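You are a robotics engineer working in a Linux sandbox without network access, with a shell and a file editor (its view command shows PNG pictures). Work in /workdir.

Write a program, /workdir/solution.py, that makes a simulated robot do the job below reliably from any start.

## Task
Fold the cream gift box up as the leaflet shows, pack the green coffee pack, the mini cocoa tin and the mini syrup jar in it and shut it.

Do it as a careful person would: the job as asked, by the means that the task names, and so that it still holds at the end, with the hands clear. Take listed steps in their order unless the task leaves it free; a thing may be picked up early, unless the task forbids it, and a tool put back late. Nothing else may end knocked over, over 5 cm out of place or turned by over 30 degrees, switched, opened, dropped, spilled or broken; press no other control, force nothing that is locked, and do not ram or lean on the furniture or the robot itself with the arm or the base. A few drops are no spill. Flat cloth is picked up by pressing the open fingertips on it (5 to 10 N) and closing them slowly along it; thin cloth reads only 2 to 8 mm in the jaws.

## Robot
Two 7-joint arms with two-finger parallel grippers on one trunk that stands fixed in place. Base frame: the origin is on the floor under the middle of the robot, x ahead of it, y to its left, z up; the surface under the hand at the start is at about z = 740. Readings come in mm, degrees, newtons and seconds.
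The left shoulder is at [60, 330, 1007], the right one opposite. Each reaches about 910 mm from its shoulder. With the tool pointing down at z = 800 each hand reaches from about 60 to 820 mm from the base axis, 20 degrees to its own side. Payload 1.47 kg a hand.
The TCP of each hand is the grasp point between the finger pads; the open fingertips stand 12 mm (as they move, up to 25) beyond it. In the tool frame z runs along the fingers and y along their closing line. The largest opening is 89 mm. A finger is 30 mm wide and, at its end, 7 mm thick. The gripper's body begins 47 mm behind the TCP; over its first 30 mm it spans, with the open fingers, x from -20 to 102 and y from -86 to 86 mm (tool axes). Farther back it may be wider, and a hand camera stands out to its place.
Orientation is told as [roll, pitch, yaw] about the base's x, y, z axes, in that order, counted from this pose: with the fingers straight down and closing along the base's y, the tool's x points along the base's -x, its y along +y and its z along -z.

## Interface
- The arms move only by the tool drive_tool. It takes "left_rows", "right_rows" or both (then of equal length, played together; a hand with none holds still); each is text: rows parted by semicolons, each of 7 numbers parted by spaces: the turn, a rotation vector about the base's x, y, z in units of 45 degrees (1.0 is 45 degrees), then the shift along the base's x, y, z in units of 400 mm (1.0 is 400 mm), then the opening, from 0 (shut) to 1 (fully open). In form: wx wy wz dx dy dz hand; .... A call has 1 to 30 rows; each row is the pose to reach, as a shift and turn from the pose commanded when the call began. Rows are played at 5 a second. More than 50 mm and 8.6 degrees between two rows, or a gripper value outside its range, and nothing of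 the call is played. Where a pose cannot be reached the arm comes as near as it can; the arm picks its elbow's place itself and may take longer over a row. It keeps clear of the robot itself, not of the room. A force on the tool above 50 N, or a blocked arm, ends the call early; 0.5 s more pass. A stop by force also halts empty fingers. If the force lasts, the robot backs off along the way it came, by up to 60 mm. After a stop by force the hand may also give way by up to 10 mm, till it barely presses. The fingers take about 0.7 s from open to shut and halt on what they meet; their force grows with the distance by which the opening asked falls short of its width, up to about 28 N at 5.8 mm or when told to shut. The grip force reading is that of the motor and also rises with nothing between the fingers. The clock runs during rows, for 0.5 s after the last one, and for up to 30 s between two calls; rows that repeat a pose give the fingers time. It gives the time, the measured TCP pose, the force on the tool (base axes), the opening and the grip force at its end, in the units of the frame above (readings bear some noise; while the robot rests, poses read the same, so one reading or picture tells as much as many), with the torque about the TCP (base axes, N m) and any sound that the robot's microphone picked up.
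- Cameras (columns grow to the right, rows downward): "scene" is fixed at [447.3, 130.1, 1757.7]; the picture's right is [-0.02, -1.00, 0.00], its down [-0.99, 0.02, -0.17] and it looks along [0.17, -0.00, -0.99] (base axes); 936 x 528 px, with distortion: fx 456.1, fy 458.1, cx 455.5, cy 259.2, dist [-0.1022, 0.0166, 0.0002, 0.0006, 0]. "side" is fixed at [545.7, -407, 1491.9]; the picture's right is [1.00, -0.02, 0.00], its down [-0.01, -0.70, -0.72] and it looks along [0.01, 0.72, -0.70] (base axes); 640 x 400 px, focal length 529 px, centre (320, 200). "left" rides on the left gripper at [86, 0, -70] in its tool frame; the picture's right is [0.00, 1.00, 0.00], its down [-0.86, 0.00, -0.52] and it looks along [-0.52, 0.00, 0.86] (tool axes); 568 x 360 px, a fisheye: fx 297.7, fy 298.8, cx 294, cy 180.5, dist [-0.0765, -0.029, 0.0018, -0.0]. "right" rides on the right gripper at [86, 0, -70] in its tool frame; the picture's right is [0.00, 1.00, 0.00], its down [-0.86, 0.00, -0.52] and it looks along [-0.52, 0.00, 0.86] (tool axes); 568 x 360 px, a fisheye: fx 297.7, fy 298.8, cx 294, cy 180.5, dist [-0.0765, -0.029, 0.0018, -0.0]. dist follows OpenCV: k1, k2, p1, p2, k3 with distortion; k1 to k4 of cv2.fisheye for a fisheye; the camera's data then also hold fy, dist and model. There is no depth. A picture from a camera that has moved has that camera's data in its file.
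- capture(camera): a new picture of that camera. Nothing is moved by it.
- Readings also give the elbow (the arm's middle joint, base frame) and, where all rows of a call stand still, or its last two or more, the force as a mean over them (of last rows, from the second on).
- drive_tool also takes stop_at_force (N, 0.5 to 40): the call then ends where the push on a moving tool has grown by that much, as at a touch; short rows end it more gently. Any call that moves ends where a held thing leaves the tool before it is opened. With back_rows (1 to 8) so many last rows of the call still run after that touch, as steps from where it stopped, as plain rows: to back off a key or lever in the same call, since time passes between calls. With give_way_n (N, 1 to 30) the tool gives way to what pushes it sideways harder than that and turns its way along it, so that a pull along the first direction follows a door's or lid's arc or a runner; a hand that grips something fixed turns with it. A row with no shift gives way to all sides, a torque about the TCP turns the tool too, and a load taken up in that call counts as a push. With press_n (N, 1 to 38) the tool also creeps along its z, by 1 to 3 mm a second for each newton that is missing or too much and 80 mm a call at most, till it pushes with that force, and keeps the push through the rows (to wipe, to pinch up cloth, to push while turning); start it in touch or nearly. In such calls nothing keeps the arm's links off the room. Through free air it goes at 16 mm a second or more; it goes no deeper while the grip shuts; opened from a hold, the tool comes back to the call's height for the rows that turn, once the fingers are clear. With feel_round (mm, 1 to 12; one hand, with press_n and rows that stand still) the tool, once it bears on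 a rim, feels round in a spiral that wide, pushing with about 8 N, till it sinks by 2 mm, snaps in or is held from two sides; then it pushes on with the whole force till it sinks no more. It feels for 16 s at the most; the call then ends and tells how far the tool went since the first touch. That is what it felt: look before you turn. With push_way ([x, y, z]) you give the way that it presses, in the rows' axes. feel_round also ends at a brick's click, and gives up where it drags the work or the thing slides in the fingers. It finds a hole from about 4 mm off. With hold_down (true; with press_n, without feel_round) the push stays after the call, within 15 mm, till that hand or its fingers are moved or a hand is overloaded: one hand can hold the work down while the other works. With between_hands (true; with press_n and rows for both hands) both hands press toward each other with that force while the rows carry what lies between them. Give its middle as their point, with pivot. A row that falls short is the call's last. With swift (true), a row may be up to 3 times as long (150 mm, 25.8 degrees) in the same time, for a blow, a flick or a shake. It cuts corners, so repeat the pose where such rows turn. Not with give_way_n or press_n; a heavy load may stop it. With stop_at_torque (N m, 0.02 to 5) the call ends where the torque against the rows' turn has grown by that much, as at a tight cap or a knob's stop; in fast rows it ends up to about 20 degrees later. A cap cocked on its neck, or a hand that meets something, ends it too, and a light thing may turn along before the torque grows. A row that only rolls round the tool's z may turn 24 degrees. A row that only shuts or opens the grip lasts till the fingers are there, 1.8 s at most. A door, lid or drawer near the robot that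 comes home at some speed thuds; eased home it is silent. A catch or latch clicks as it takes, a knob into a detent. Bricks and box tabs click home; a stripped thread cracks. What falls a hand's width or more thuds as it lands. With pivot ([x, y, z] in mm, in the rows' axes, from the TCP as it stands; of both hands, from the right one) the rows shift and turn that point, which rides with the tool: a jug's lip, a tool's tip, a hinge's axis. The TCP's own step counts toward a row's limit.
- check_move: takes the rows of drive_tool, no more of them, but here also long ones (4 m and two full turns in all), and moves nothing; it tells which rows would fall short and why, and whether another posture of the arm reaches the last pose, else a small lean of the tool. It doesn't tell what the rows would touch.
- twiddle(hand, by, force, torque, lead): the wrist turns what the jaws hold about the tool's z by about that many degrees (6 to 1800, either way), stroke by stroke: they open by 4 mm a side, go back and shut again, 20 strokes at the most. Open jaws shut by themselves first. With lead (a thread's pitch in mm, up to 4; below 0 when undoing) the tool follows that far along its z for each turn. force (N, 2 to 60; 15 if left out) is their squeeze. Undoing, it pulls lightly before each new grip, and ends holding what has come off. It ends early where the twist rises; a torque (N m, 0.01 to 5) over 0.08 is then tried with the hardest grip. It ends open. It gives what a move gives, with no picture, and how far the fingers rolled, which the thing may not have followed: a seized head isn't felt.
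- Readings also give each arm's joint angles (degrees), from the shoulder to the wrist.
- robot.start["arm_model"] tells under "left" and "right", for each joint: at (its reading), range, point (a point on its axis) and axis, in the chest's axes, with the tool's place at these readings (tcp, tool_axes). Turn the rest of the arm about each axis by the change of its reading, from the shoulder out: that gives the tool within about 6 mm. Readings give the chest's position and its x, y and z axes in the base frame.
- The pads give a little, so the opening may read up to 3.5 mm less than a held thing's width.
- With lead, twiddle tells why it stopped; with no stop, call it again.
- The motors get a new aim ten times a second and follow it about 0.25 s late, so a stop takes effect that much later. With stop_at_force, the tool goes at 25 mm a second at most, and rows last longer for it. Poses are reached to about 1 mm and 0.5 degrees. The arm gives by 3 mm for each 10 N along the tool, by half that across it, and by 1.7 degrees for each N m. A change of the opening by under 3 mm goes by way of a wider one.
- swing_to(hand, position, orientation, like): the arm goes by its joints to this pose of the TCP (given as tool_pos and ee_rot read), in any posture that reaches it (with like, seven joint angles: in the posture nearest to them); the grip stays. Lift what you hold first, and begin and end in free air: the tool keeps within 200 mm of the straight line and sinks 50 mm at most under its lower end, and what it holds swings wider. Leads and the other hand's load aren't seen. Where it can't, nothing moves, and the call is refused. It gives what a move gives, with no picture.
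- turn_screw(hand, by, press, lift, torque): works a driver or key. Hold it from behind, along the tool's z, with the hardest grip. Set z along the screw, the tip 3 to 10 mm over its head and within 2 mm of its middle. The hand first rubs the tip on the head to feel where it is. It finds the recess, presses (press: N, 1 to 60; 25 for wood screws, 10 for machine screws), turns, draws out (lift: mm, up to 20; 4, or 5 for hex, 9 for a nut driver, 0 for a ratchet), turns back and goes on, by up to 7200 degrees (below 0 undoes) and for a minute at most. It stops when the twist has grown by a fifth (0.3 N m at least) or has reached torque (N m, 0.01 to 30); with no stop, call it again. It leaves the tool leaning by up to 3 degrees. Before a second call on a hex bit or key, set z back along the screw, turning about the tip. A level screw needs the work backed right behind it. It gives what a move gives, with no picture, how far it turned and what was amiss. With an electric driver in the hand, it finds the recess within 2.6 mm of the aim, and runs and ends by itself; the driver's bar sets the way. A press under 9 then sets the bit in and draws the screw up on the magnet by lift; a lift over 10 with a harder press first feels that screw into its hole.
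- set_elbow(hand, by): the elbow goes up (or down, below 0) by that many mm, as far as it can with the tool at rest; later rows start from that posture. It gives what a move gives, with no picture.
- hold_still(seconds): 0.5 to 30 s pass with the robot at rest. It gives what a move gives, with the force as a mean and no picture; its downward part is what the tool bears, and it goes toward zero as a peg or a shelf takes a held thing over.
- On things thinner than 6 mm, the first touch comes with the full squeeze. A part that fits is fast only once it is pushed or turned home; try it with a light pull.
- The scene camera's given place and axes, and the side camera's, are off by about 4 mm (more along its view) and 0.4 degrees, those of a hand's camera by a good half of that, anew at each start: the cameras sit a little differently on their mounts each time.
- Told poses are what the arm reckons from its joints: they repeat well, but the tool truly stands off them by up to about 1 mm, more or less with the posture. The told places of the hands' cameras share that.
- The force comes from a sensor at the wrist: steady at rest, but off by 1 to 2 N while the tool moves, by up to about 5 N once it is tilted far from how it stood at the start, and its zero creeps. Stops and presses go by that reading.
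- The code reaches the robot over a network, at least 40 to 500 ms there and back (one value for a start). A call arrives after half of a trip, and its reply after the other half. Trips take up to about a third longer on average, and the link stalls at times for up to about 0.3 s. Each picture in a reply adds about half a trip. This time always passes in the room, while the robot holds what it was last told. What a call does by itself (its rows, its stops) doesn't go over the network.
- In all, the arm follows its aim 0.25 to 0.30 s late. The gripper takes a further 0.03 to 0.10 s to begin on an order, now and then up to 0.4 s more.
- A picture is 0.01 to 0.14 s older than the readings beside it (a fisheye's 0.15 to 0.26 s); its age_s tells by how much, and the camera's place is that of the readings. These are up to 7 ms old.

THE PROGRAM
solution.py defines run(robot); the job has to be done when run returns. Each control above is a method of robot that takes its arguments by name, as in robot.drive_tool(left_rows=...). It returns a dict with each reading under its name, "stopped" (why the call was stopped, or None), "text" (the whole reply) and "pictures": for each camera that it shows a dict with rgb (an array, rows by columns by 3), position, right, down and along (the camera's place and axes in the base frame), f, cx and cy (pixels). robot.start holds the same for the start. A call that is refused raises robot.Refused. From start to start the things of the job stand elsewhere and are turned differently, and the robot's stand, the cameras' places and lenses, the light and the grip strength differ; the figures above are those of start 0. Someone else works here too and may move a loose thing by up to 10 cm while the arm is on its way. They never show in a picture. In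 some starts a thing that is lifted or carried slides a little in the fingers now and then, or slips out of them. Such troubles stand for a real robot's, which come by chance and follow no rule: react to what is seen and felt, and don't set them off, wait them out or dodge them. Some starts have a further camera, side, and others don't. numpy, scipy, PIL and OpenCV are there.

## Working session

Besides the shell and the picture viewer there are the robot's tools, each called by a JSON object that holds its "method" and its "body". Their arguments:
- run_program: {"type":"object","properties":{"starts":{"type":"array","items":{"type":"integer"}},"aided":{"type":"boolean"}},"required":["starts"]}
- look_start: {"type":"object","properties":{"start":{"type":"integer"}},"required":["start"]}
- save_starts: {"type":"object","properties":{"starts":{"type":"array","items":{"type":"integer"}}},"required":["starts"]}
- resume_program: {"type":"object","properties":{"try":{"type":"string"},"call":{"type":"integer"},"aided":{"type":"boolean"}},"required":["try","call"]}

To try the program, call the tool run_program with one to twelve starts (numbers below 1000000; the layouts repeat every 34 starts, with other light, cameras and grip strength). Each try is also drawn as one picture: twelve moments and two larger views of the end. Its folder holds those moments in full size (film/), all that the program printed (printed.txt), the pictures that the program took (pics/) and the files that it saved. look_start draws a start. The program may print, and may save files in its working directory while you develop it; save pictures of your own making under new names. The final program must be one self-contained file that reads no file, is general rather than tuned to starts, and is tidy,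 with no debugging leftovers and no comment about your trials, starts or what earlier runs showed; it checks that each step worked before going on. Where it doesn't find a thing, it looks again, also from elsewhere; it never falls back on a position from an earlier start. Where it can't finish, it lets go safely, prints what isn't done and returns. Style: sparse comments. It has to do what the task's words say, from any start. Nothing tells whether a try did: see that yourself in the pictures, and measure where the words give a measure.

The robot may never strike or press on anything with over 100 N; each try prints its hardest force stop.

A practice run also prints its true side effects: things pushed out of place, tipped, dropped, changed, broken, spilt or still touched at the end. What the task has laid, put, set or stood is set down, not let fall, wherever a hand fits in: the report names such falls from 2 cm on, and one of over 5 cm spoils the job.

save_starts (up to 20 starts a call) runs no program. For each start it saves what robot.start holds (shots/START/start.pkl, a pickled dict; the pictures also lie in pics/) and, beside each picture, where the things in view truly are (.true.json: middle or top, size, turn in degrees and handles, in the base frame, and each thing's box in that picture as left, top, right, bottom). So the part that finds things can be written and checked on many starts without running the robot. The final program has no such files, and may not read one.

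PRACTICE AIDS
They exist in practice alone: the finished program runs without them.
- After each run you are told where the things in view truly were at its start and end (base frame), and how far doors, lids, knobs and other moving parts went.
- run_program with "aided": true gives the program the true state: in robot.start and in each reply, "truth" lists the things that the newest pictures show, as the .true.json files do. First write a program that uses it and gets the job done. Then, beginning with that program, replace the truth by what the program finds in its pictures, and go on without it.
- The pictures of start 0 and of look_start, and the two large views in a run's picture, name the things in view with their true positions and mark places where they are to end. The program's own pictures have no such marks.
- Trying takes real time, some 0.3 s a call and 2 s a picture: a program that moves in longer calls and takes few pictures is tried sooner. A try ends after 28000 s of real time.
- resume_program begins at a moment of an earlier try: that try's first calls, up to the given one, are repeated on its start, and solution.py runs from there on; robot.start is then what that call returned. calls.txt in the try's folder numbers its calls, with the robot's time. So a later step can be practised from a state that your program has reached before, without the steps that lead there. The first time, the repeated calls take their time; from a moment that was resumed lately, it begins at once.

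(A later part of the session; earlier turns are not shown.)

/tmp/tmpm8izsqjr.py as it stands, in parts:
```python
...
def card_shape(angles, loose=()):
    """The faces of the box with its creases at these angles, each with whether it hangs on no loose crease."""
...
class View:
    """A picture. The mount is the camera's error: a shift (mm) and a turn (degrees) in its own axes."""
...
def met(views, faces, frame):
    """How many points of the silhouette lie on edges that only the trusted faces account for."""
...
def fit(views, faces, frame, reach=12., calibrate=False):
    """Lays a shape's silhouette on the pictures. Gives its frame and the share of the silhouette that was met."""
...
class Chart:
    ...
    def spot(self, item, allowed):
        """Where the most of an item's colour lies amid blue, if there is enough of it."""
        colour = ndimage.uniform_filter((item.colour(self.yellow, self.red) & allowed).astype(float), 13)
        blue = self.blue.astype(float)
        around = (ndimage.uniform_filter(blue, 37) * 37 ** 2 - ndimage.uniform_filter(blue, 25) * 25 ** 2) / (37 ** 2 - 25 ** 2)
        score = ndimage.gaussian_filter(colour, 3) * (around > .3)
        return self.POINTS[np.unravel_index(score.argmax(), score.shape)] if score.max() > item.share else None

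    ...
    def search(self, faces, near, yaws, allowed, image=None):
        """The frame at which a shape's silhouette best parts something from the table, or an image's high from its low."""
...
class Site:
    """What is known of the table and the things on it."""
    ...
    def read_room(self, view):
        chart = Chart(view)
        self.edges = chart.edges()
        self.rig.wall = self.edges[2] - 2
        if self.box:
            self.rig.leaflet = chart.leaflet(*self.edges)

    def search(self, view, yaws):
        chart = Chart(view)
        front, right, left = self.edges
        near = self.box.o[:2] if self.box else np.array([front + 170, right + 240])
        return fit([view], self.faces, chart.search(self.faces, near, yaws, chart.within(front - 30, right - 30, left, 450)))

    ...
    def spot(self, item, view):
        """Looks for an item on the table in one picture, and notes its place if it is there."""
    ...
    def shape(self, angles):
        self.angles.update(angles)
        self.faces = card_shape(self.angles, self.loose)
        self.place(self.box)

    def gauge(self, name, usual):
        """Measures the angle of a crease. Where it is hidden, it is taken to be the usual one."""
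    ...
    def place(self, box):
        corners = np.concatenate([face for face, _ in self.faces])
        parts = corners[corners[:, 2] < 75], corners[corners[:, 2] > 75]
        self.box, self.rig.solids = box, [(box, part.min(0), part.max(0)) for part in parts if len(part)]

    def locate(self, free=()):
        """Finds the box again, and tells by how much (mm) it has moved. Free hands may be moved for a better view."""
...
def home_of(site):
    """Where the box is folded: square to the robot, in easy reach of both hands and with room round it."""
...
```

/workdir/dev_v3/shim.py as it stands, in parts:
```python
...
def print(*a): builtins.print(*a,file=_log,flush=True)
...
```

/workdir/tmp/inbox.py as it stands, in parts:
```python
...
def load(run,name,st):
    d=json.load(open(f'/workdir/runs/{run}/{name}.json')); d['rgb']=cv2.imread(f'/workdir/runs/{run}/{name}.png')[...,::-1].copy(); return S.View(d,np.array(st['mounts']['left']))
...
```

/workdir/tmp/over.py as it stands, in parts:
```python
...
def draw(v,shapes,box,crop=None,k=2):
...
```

View /workdir/tmp/a.png

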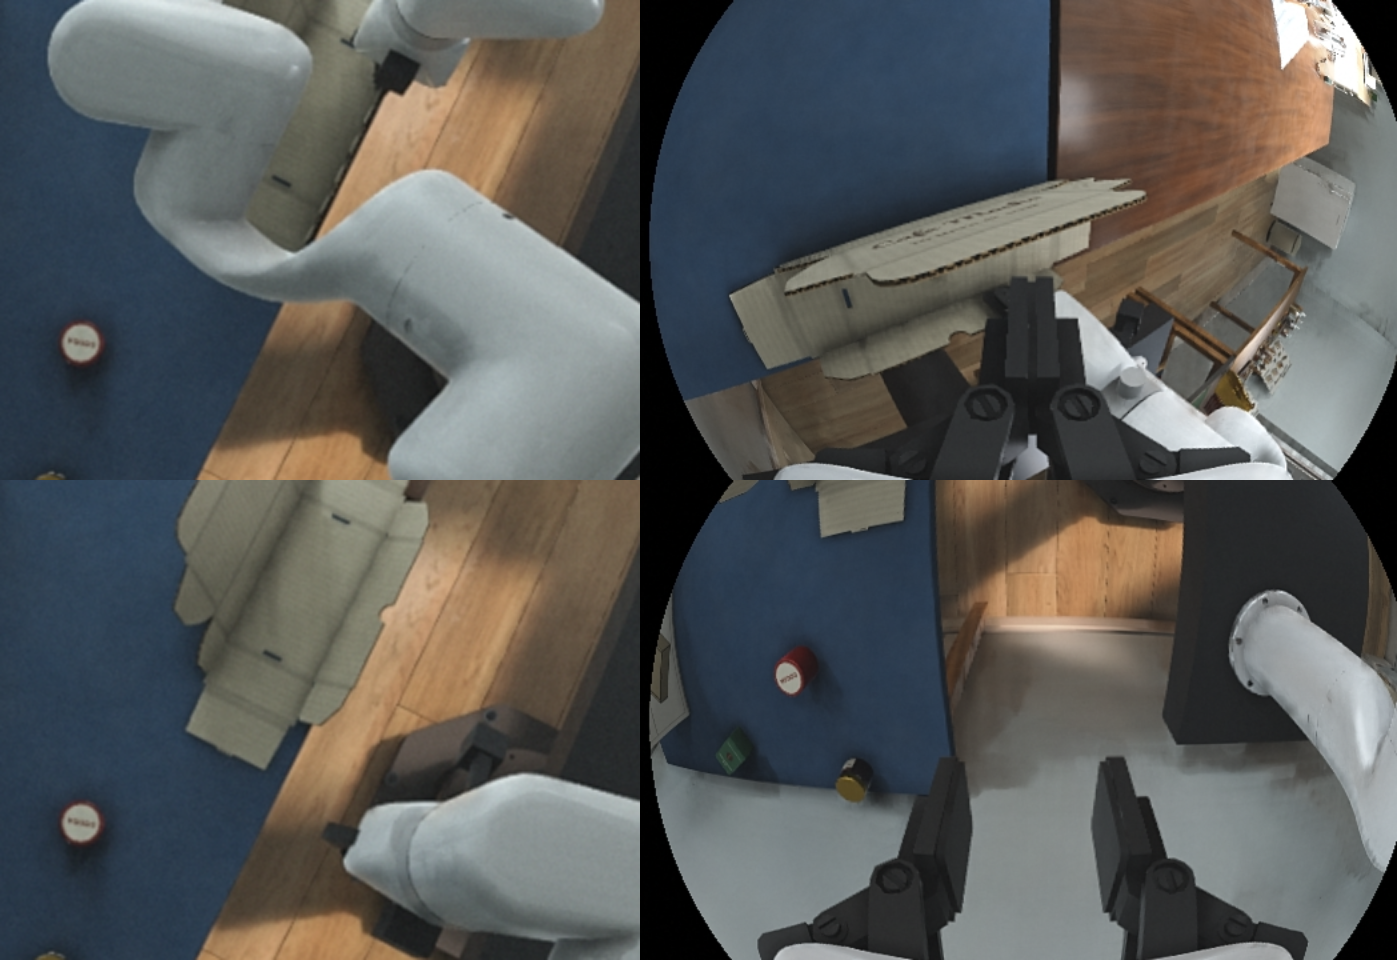

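```bash
cd /workdir/tmp && cat > r245.py <<'P'
from over import *
run='103_start245'
mounts={c:np.zeros(6) for c in ('scene','left')}
def V(name):
    d=json.load(open(f'/workdir/runs/{run}/pics/{name}.json')); d['rgb']=cv2.imread(f'/workdir/runs/{run}/pics/{name}.png')[...,::-1].copy()
    return S.View(d,mounts[name.split('_')[1]])
class R: pass
rig=R(); site=S.Site(rig); site.mounts=mounts
site.read_room(V('000_scene'))
scene=V('005_scene'); site.box,sh=site.search(scene,range(0,360,5)); site.read_room(scene)
views=[V('010_left'),V('013_left')]
box,sh=S.fit(views,S.FLAT,site.box,24); box,sh=S.fit(views+[scene],S.FLAT,box,24,calibrate=True)
print(box.o,box.yaw,sh,mounts)
site.box=box; site.shape({}); site.loose.add('front')
for it in site.items: site.spot(it,scene)
home=S.home_of(site); print('home',home.o)
site.place(home); site.shape({'front':90})
S.note=lambda rig,t:print(t)
q=['087_left']
site.look=lambda c:V({'scene':'088_scene','left':'089_left'}[c])
site.locate()
site.loose.add('lid')
views=[V('118_scene'),V('119_left')]
angles=np.arange(0,89,3)
for v in views:
    print([int(S.met([v],[(f,not s) for f,s in S.card_shape({**site.angles,'back':a},['back'])],site.box)) for a in angles])
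print(angles)
site.look=lambda c:views[c=='left']
a=site.gauge('back',68)
sh=lambda a:S.card_shape({**site.angles,'back':a})
cv2.imwrite('a.png',np.hstack([draw(views[1],[(sh(a),(0,0,255))],site.box),draw(views[1],[(sh(68),(0,255,0))],site.box)]))
pickle.dump((mounts,site.box.o,site.box.yaw),open('r245.pkl','wb'))
P
OMP_NUM_THREADS=1 python3 r245.py
```

```text
[574.   46.5 740. ] 38.47048085676404 0.8766177739430544 {'scene': array([ 0.6, -0.2,  3. , -0. ,  0.1,  0.1]), 'left': array([ 0.4,  1.9,  0.4, -0.2,  0.1, -0.1])}Traceback (most recent call last):
  File "/workdir/tmp/r245.py", line 16, in <module>
    home=S.home_of(site); print('home',home.o)
  File "/tmp/tmpnbq0y1ti.py", line 1116, in home_of
    return max(spots, key=lambda spot: 4 * min(site.clearance(spot.out(reach)).min(), 25)
               - .5 * abs(spot.o[1] - 60) - abs(spot.o[0] - 470))
  File "/tmp/tmpnbq0y1ti.py", line 1116, in <lambda>
    return max(spots, key=lambda spot: 4 * min(site.clearance(spot.out(reach)).min(), 25)
                                               ~~~~~~~~~~~~~~^^^^^^^^^^^^^^^^^
  File "/tmp/tmpnbq0y1ti.py", line 940, in clearance
    gaps += [self.rig.from_leaflet(points)] if self.rig.leaflet else []
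             ^^^^^^^^^^^^^^^^^^^^^
AttributeError: 'R' object has no attribute 'from_leaflet'
```

View /workdir/tmp/a.png

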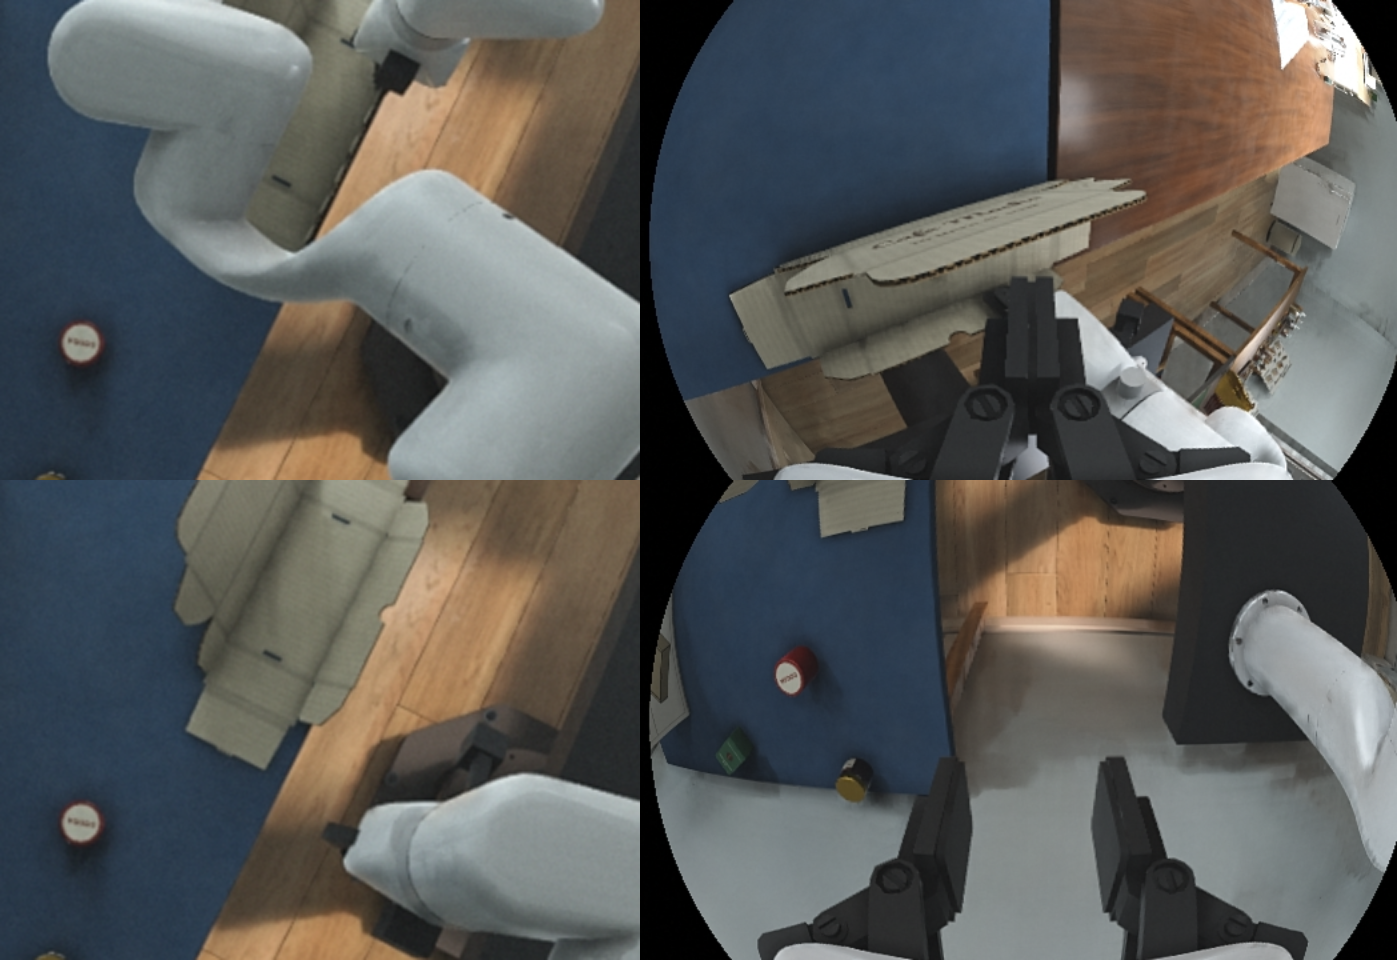

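```bash
cd /workdir/tmp && sed -i 's/^class R: pass/class R:\n    from_leaflet=S.Rig.from_leaflet/' r245.py && OMP_NUM_THREADS=1 python3 r245.py
```

```text
[574.   46.5 740. ] 38.47048085676404 0.8766177739430544 {'scene': array([ 0.6, -0.2,  3. , -0. ,  0.1,  0.1]), 'left': array([ 0.4,  1.9,  0.4, -0.2,  0.1, -0.1])}
home [479.5  16.5 740. ]
locate [480.6  16.8] 0.4 share 0.45/0.44
[11, 10, 8, 7, 6, 6, 5, 6, 14, 12, 7, 7, 4, 4, 6, 4, 1, 0, 0, 0, 0, 0, 0, 0, 0, 0, 0, 0, 0, 0]
[0, 0, 0, 0, 0, 0, 0, 0, 0, 0, 0, 0, 0, 0, 0, 0, 0, 0, 0, 0, 0, 0, 0, 0, 0, 0, 0, 0, 3, 2]
[ 0  3  6  9 12 15 18 21 24 27 30 33 36 39 42 45 48 51 54 57 60 63 66 69 72 75 78 81 84 87]
gauge back 25 (14/4)
```

View /workdir/tmp/a.png

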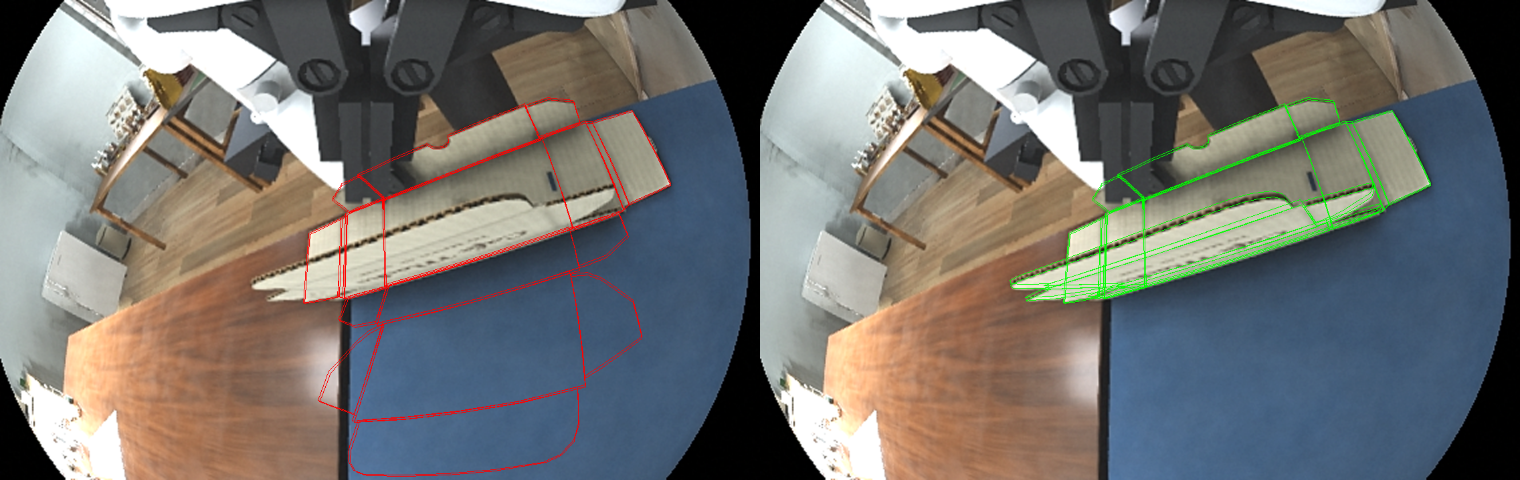

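```bash
cd /workdir && cat dev/core.py
```

```text
import functools
import heapq
import itertools
import re

import cv2
import numpy as np
from scipy import ndimage, optimize
from scipy.spatial.transform import Rotation

X, Y, Z = np.eye(3)
DOWN = np.diag([-1., 1., -1.])
HANDS = ('left', 'right')
SIDE = {'left': 1, 'right': -1}
HAND = {1: 'left', -1: 'right'}
OTHER = {'left': 'right', 'right': 'left'}
TABLE = 740.
SPAN = 88.7
AMPLE = 24.
CARRY, HOVER = 68., 100.
MAST = np.array([-105., 0.])


class Trouble(Exception):
    pass


def unit(v):
    v = np.asarray(v, float)
    return v / np.linalg.norm(v)


def rot(axis, deg):
    return Rotation.from_rotvec(unit(axis) * np.radians(deg)).as_matrix()


def rotvec(R):
    return Rotation.from_matrix(R).as_rotvec()


def wrap(deg):
    return (deg + 180) % 360 - 180


def sin(deg):
    return np.sin(np.radians(deg))


def cos(deg):
    return np.cos(np.radians(deg))


def tool(fingers, camera):
    """Tool orientation from the way the fingers point and the side the camera is on."""
    z = unit(fingers)
    x = unit(camera - z * (camera @ z))
    return np.stack([x, np.cross(z, x), z], 1)


def tip(gap, x=0., y=0.):
    """A point level with the fingertips, in the tool frame."""
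    return np.array([x, y, np.interp(gap / SPAN, [0, .25, .5, .75, 1], [23.7, 24.6, 23.3, 19, 11.7])])


class Frame:
    def __init__(self, o, R):
        self.o, self.R = np.asarray(o, float), R

    @staticmethod
    def flat(x, y, yaw):
        return Frame([x, y, TABLE], rot(Z, yaw))

    @property
    def yaw(self):
        return np.degrees(np.arctan2(self.R[1, 0], self.R[0, 0]))

    def out(self, p):
        return self.o + np.asarray(p, float) @ self.R.T

    def into(self, p):
        return (np.asarray(p, float) - self.o) @ self.R

    def sub(self, p, R=np.eye(3)):
        return Frame(self.out(p), self.R @ R)

    def at(self, p, R, gap, point=None):
        """The pose (TCP, orientation, gap) that puts a point of the tool, by default its tip, at p."""
        R = self.R @ R
        return self.out(p) - R @ (tip(gap) if point is None else point), R, gap


WORLD = Frame(np.zeros(3), np.eye(3))


def shifted(pose, by, gap=None):
    return pose[0] + by, pose[1], pose[2] if gap is None else gap


def backed(pose, mm, gap=None):
    return shifted(pose, -mm * pose[1][:, 2], gap)


def raised(pose, height):
    return shifted(pose, Z * max(0, TABLE + height - pose[0][2]))


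def turned(pose, point, axis, deg):
    R = rot(axis, deg)
    return point + R @ (pose[0] - point), R @ pose[1], pose[2]


def between(a, b, k):
    turn = Rotation.from_rotvec(rotvec(b[1] @ a[1].T) * k).as_matrix()
    return a[0] + (b[0] - a[0]) * k, turn @ a[1], a[2] + (b[2] - a[2]) * k


def rows_needed(a, b, step, turn):
    return int(max(np.linalg.norm(b[0] - a[0]) / step, np.degrees(np.linalg.norm(rotvec(b[1] @ a[1].T))) / turn,
                   abs(b[2] - a[2]) / max(step, 4), 1e-3) - 1e-6) + 1


def dense(path, step, turn):
    out = []
    for a, b in zip(path, path[1:]):
        n = rows_needed(a, b, step, turn)
        out += [between(a, b, (k + 1) / n) for k in range(n)]
    return out


class Arm:
    RADII = np.array([56, 56, 58, 56, 52, 54, 50, 30, 46, 56, 54, 50, 50, 28, 24, 24, 24.])
    LINKS = 11
    HAND = np.array([[0, 0, -150], [-5, 0, -90], [86, 0, -70], [0, 40, -50], [0, -40, -50], [0, 0, 2.]])

    def __init__(self, model, chest, side):
        self.side = side
        self.axes = np.array([unit(a) for a in model['axis']])
        self.points = np.array(model['point']) + chest
        self.zero = np.array(model['at'])
        self.tcp = np.array(model['tcp']) + chest
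        self.R = Rotation.from_matrix(np.array(model['tool_axes']).T).as_matrix()
        self.low, self.high = np.array(model['range']).T
        self.low[3] += 15  # The elbow is never quite straight.
        self.K = np.array([np.cross(np.eye(3), a) for a in self.axes])
        self.KK = self.K @ self.K

    def fk(self, q):
        d = (q - self.zero)[:, None, None]
        R, t, P, A = np.eye(3), np.zeros(3), [], []
        for a, p, Q in zip(self.axes, self.points, np.eye(3) + sin(d) * self.K + (1 - cos(d)) * self.KK):
            P.append(R @ p + t)
            A.append(R @ a)
            R = R @ Q
            t = P[-1] - R @ p
        return R @ self.tcp + t, R @ self.R, np.array(P), np.array(A)

    def ik(self, q, p, R, tries=12):
        """Least joint motion from q, as the rows are played. Gives the joints, the miss and the free direction."""
        for _ in range(tries):
            t, Q, P, A = self.fk(q)
            D = R @ Q.T
            e = np.r_[(p - t) / 300, D[2, 1] - D[1, 2], D[0, 2] - D[2, 0], D[1, 0] - D[0, 1]] * [1, 1, 1, .5, .5, .5]
            J = np.vstack([np.cross(A, t - P).T / 300, A.T])
            if np.abs(e).max() < 2e-3:
                break
            d = J.T @ np.linalg.solve(J @ J.T + 1e-4 * np.eye(6), e)
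            q = q + np.degrees(d * min(1, .3 / np.abs(d).max()))
        return q, np.abs(e).max() * 300, J

    def postures(self, p, R):
        """Postures that reach a pose: elbow up, then swung round to either side."""
        sign = np.sign(self.axes[0, 2])
        w = p - R[:, 2] * 247 - self.points[0]
        q = np.array([sign * np.degrees(np.arctan2(w[1], w[0])), 20, 0, 100, 0, 60, 0])
        for pose in dense([(*self.fk(q)[:2], 0), (p, R, 0)], 60, 20):
            q, miss, J = self.ik(q, *pose[:2])
        found = [q]
        for way in (1, -1):
            q, last = found[0], way * np.array([1., 0, -1, 0, 0, 0, 0])
            for k in range(10):
                free = np.linalg.svd(self.ik(q, p, R)[2])[2][-1]
                last = free * np.sign(free @ last)
                q = self.ik(q + 14 * last, p, R)[0]
                found += [q] * (k % 2)
        return [wrap(q) for q in found] if miss < 2 else []

    def spheres(self, q):
        """The links as spheres; the housings of elbow and wrist stand out to the arm's own side."""
        t, R, P, A = self.fk(q)
        upper, fore = P[3] - P[1], A[4] * ((P[3] - P[5]) @ A[4])
        elbow, wrist = self.side * A[3], self.side * A[5]
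        return np.array([P[1] + .35 * upper + 20 * elbow, P[1] + .7 * upper, P[3], P[3] + 68 * elbow,
                         P[5] + fore + 50 * elbow, P[5] + .75 * fore + 10 * elbow, P[5] + .48 * fore,
                         P[5] + .22 * fore + 70 * wrist, P[5] + 58 * wrist, P[5], t - 235 * R[:, 2],
                         *(t + self.HAND @ R.T)])


class Plan:
    """A way to the start of a path: rows out, perhaps a swing of the joints, and rows back."""

    def __init__(self, least, cost, path, first, out, swing=None, back=()):
        self.least, self.path, self.first = least, path, first
        self.score = min(least, 40) - cost - .3 * max(abs(first[2]) - 45, 0)
        self.out, self.swing, self.back, self.number = out, swing, back, 0


class Rig:
    def __init__(self, robot):
        self.robot, self.reply = robot, robot.start
        chest = np.array(robot.start['chest position'])
        self.arm = {h: Arm(robot.start['arm_model'][h], chest, SIDE[h]) for h in HANDS}
        self.cmd = {h: (*self.pose(h), min(self.gap(h), SPAN)) for h in HANDS}
        self.wall, self.leaflet, self.solids, self.others = np.inf, None, [], None
        self.held, self.clicks, self.slack = {}, 0, 32.

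    def pose(self, h):
        R = Rotation.from_euler('xyz', self.reply[h + '_ee_rot'], degrees=True).as_matrix() @ DOWN
        return np.array(self.reply[h + '_tool_pos'], float), R

    def point(self, h, point):
        p, R = self.pose(h)
        return p + R @ point

    def gap(self, h):
        return self.reply[h + '_finger_gap']

    def force(self, h):
        return np.array(self.reply[h + '_force'], float)

    def joints(self, h):
        return np.array(self.reply[h + '_joint angles'], float)

    def astray(self, h):
        """How much farther a hand is from its commanded pose than its load accounts for."""
        (p, R), (aim, aimed, _) = self.pose(h), self.cmd[h]
        return np.linalg.norm(p - aim) + 100 * np.linalg.norm(rotvec(R @ aimed.T)) - np.linalg.norm(self.force(h))

    def resync(self, h, gap):
        self.cmd[h] = (*self.pose(h), gap)

    def go(self, h, *path, step=45., turn=8., touch=None):
        """Moves a hand through poses. A push that grows by touch (N) is an error."""
        rows = dense([self.cmd[h], *path], step, turn)
        for i in range(0, len(rows), 30):
            part = rows[i:i + 30]
            self.guard(h, part)
            self.reply = self.robot.drive_tool(**{h + '_rows': self.text(h, part)}, **({'stop_at_force': touch} if touch else {}))
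            stopped = self.reply['stopped'] or ''
            self.clicks += 'click' in str(self.reply.get('heard'))
            self.slack -= 4 * ('blocked' in stopped and self.slack > 20)
            moved = np.linalg.norm(part[-1][0] - self.cmd[h][0]) > 5
            self.cmd[h] = part[-1]
            if moved and self.astray(h) > 20:
                stopped = stopped or 'the %s hand fell short' % h
            if stopped or moved and self.astray(h) > 4:
                note(self, 'resync %.1f' % self.astray(h), h)
                self.resync(h, min(self.gap(h), SPAN) if stopped and h not in self.held else part[-1][2])
            if OTHER[h] + ' hand' in stopped:
                self.resync(OTHER[h], self.cmd[OTHER[h]][2])
            for hand, (what, least) in list(self.held.items()):
                if self.gap(hand) < least:
                    del self.held[hand]
                    raise Trouble('the %s slipped out of the fingers' % what)
            if 'left the tool' in stopped:
                # Card that gives way in the jaws reads like a lost load.
                done = i + int((re.findall(r'row (\d+)', stopped) or [len(part)])[0])
                return self.go(h, *rows[max(done - 2, 0):], step=step, turn=turn, touch=touch)
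            if stopped:
                raise Trouble('a move was stopped: ' + stopped)

    def guard(self, h, rows):
        q, arm = self.joints(h), self.arm[h]
        limit = max(self.wall, (arm.spheres(q)[:, 1] + arm.RADII).max()) + 4
        for pose in rows:
            q = arm.ik(q, *pose[:2])[0]
            if (arm.spheres(q)[:, 1] + arm.RADII).max() > limit:
                raise Trouble('the %s arm would meet the wall' % h)

    def text(self, h, rows):
        p0, R0, _ = self.cmd[h]
        return ';'.join(' '.join('%.5f' % v for v in (*np.degrees(rotvec(R @ R0.T)) / 45, *(p - p0) / 400,
                                                      np.clip(gap / SPAN, 0, 1))) for p, R, gap in rows)

    def perform(self, h, *legs):
        """Enters and plays legs (hand, poses, step, action afterwards) in which the other hand has a part too."""
        self.enter(h, [pose for leg in legs if leg[0] == h for pose in leg[1]])
        for hand, poses, step, *after in legs:
            self.go(hand, *poses, step=step, turn=6)
            for action in after:
                action()

    def move(self, h, by, **options):
        return self.go(h, shifted(self.cmd[h], by), **options)

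    def grip(self, h, gap):
        self.cmd[h] = shifted(self.cmd[h], 0, gap)
        self.go(h, self.cmd[h])
        return self.gap(h)

    def take(self, h, what, least, most):
        """Shuts the fingers on something whose thickness lies between these bounds."""
        gap = self.grip(h, 0)
        if gap > most:
            self.grip(h, min(gap + 10, SPAN))
            gap = self.grip(h, 0)
        note(self, 'take ' + what, h)
        self.held[h] = what, min(gap, least)
        if not least < gap < most:
            raise Trouble('the %s is not in the fingers: they read %.1f mm' % (what, gap))

    def holder(self, what):
        return next((h for h, held in self.held.items() if held[0] == what), None)

    def release(self, h, gap, far):
        self.held.pop(h, None)
        self.grip(h, gap)
        self.go(h, backed(self.cmd[h], far), step=25)

    def bear(self, h, force, rest=0.):
        """Gives way, or pushes on, until the hand bears down with this force and has no sideways load."""
        for _ in range(9):
            f = self.force(h) - rest
            step = np.clip([f[0] / 2.2, f[1] / 2.2, (f[2] - force) / 2.6], -5, 5)
            # A stretched arm is soft, and counts as blocked once it lags far behind its aim.
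            lag = np.linalg.norm(self.cmd[h][0] + step - self.pose(h)[0])
            if abs(f[2] - force) < 3.5 and np.hypot(*f[:2]) < 2.5 or lag > self.slack:
                break
            self.move(h, step, step=2.5)
        note(self, 'bears lag %.0f' % np.linalg.norm(self.cmd[h][0] - self.pose(h)[0]), h)

    def feel(self, h, way, force, far, step):
        """Steps along a direction until the push, read at rest, has grown by force."""
        rest = self.force(h)
        for _ in range(int(far / step) + 1):
            self.move(h, way * step)
            push = (rest - self.force(h)) @ way
            if push >= force:
                return push
        return None

    def press(self, h, force):
        """Bears down on what lies just under the hand."""
        rest = self.force(h)
        if self.feel(h, -Z, 3, 12, 2.) is None:
            raise Trouble('nothing to press on')
        self.bear(h, force, rest)

    def from_leaflet(self, points):
        x, y, z = np.moveaxis(self.leaflet.into(points), -1, 0)
        return np.maximum.reduce([.48 * z - .88 * x, z - 270, np.abs(y) - 215])

    def room(self, h, q, transit=False, alone=False):
        """The least clearance (mm) of a posture from joint limits, the room and the other arm; in transit, the work too."""
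        arm = self.arm[h]
        c, r, n = arm.spheres(q), arm.RADII, arm.LINKS
        play = np.minimum(q - arm.low, arm.high - q)
        # Near a joint's limit the arm swings its elbow of its own accord.
        gaps = [3 * play, self.wall - c[:, 1] - r - 3 * max(11 - play.min(), 0), c[:n, 2] - r[:n] - TABLE,
                np.linalg.norm(c[:, :2] - MAST, axis=1) - r - 35]
        if not alone:
            gaps.append(np.linalg.norm(c[:, None] - self.others[:, None], axis=3) - r[:, None] - r - 20)
            gaps[-1][:, n:, n:] += 35 if transit else 60
        if self.leaflet:
            gaps.append(self.from_leaflet(c) - r)
        if transit:
            gaps.append(c[:, 2] - r - TABLE - 25)
            for frame, low, high in self.solids:
                p = frame.into(c)
                gaps.append(np.linalg.norm(p - np.clip(p, low, high), axis=1) - r + 10)
        return min(g.min() for g in gaps)

    def rehearse(self, h, q, path, transit=False, floor=-499, alone=False):
        """The least clearance along a path of poses played from a posture, and the posture at its end."""
        least = np.inf
        for pose in dense(path, 45, 15):
            q, miss, _ = self.arm[h].ik(q, *pose[:2])
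            # Near a singular shoulder or wrist there is no telling which way the arm turns.
            regular = 3 * np.hypot(q[[1, 5]], (np.abs(q[[2, 4]]) - 90) / 2).min() - 30
            least = min(least, max(regular, 2), self.room(h, q, transit, alone) if miss < 2 else -500)
            if least < floor:
                break
        return least, q

    def high(self, h, pose):
        """A pose of the same orientation above everything on the table, on the hand's own side."""
        wrist = pose[0] - 200 * pose[1][:, 2]
        wrist[0] = np.clip(wrist[0], 280, 430)
        wrist[1] = np.clip(wrist[1], 170, min(330, self.wall - 190)) if h == 'left' else np.clip(wrist[1], -380, -170)
        p = wrist + 200 * pose[1][:, 2]
        p[2] = max(p[2], TABLE + 260)
        return p, pose[1], pose[2]

    def plan(self, h, path, later):
        """The best way to the first pose of a path, for the sake of the whole path and of later poses."""
        now, plans = self.cmd[h], []

        def best():
            return max(plans, key=lambda plan: plan.score)

        def leave(pose):
            """A hand that stands in a tight place is free to go, if that makes it no tighter."""
            least, q = self.rehearse(h, self.joints(h), [now, now, pose])
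            return (max(least, 30) if least > tight - 3 else least), q

        def course(q, floor=-499):
            least, q = self.rehearse(h, q, path, False, floor)
            return min(least, self.rehearse(h, q, [path[-1], *later], False, floor, True)[0])

        tight = self.rehearse(h, self.joints(h), [now, now])[0]
        for cost, clear in enumerate((110, 180, 260)):
            over = [raised(now, clear), raised(path[0], clear)]
            a, q = leave(over[0])
            b, q = self.rehearse(h, q, over, True)
            c, q = self.rehearse(h, q, over[1:] + path[:1])
            plans.append(Plan(min(a, b, c, course(q)), 2 * cost, path, q, over + path[:1]))
            if best().score > AMPLE:
                return best()
        exits = []
        nearer = shifted(raised(now, 150), 60 * unit((self.arm[h].points[0] - now[0]) * [1, 1, 0]))
        for way in ([raised(now, 180)], [raised(now, 270)], [raised(backed(now, 70), 220)], [raised(now, 180), self.high(h, now)],
                    [raised(now, 90), nearer, self.high(h, now)],
                    *[[raised(now, 90), turned(raised(now, 180), now[0], Z, angle)] for angle in (-40, 40)]):
            a, q = leave(way[0])
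            b, q = self.rehearse(h, q, way, True)
            exits.append((min(a, b), q, way))
        for way in ([raised(path[0], 180)], [raised(path[0], 270)], [self.high(h, path[0]), raised(path[0], 180)]):
            for end in self.arm[h].postures(*way[0][:2]):
                floor = best().score + 5
                b, first = self.rehearse(h, end, way[:1] + way, True, floor)
                if b > floor:
                    c, first = self.rehearse(h, first, way[-1:] + path[:1], False, floor)
                    b = min(b, c, course(first, floor) if c > floor else c)
                for a, q, out in exits:
                    cost = 5 + .06 * np.abs(end - q)[:6].max() + len(way) + len(out)
                    if min(a, b, 40) - cost > best().score:
                        swung = min(self.room(h, q + k * (end - q), True) for k in np.linspace(.1, .9, 9))
                        plans.append(Plan(min(a, b, swung), cost, path, first, out, (way[0], end), way[1:] + path[:1]))
        return best()

    def mind(self, h, plan=None):
        """Notes the room that an arm takes up: as it stands, or all along the path of a plan."""
        arm, postures = self.arm[h], [plan.first if plan else self.joints(h)]
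        for pose in dense(plan.path if plan else [], 45, 15):
            postures.append(arm.ik(postures[-1], *pose[:2])[0])
        self.others = np.array([arm.spheres(q) for q in postures])

    def choose(self, h, paths, beside=None, enough=AMPLE, later=()):
        """The plan for whichever path suits the arm best; the first with enough room will do."""
        self.mind(OTHER[h], beside)
        plans = []
        for number, path in enumerate(paths):
            plans.append(self.plan(h, path, later))
            plans[-1].number = number
            if plans[-1].least > enough:
                break
        return max(plans, key=lambda plan: plan.score)

    def follow(self, h, plan):
        note(self, 'plan %d least %.0f%s' % (plan.number, plan.least, ' swing' * bool(plan.swing)), h)
        if plan.least < 0:
            raise Trouble('the %s arm has no room for its next move' % h)
        self.go(h, *plan.out)
        if plan.swing:
            self.swing(h, *plan.swing)
            self.go(h, *plan.back)
        return plan

    def enter(self, h, *paths, **options):
        """Brings the hand to the first pose of one of these paths. The other one makes way if it is idle."""
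        plan = self.choose(h, paths, **options)
        if plan.least < 12 and OTHER[h] not in self.held and 'beside' not in options:
            self.park(OTHER[h])
            plan = self.choose(h, paths, **options)
        return self.follow(h, plan)

    def park(self, *hands):
        """Takes hands out of the way, as far as there is room; one may have to wait for the other."""
        for h in hands * len(hands):
            place = [330, min(300, self.wall - 190) if h == 'left' else -380, TABLE + 260]
            if np.linalg.norm(self.cmd[h][0] - place) > 50:
                plan = self.choose(h, [[WORLD.at(place, tool(-Z, camera), 40)] for camera in (-Y, X, Y)])
                if plan.least > 1:
                    self.follow(h, plan)

    def swing(self, h, pose, q):
        angles = Rotation.from_matrix(pose[1] @ DOWN.T).as_euler('xyz', degrees=True)
        self.reply = self.robot.swing_to(hand=h, position=pose[0].tolist(), orientation=angles.tolist(), like=q.tolist())
        self.cmd[h] = (pose[0], pose[1], self.cmd[h][2])
        if self.reply['stopped']:
            self.resync(h, self.cmd[h][2])
            raise Trouble('a swing was stopped: ' + self.reply['stopped'])
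```

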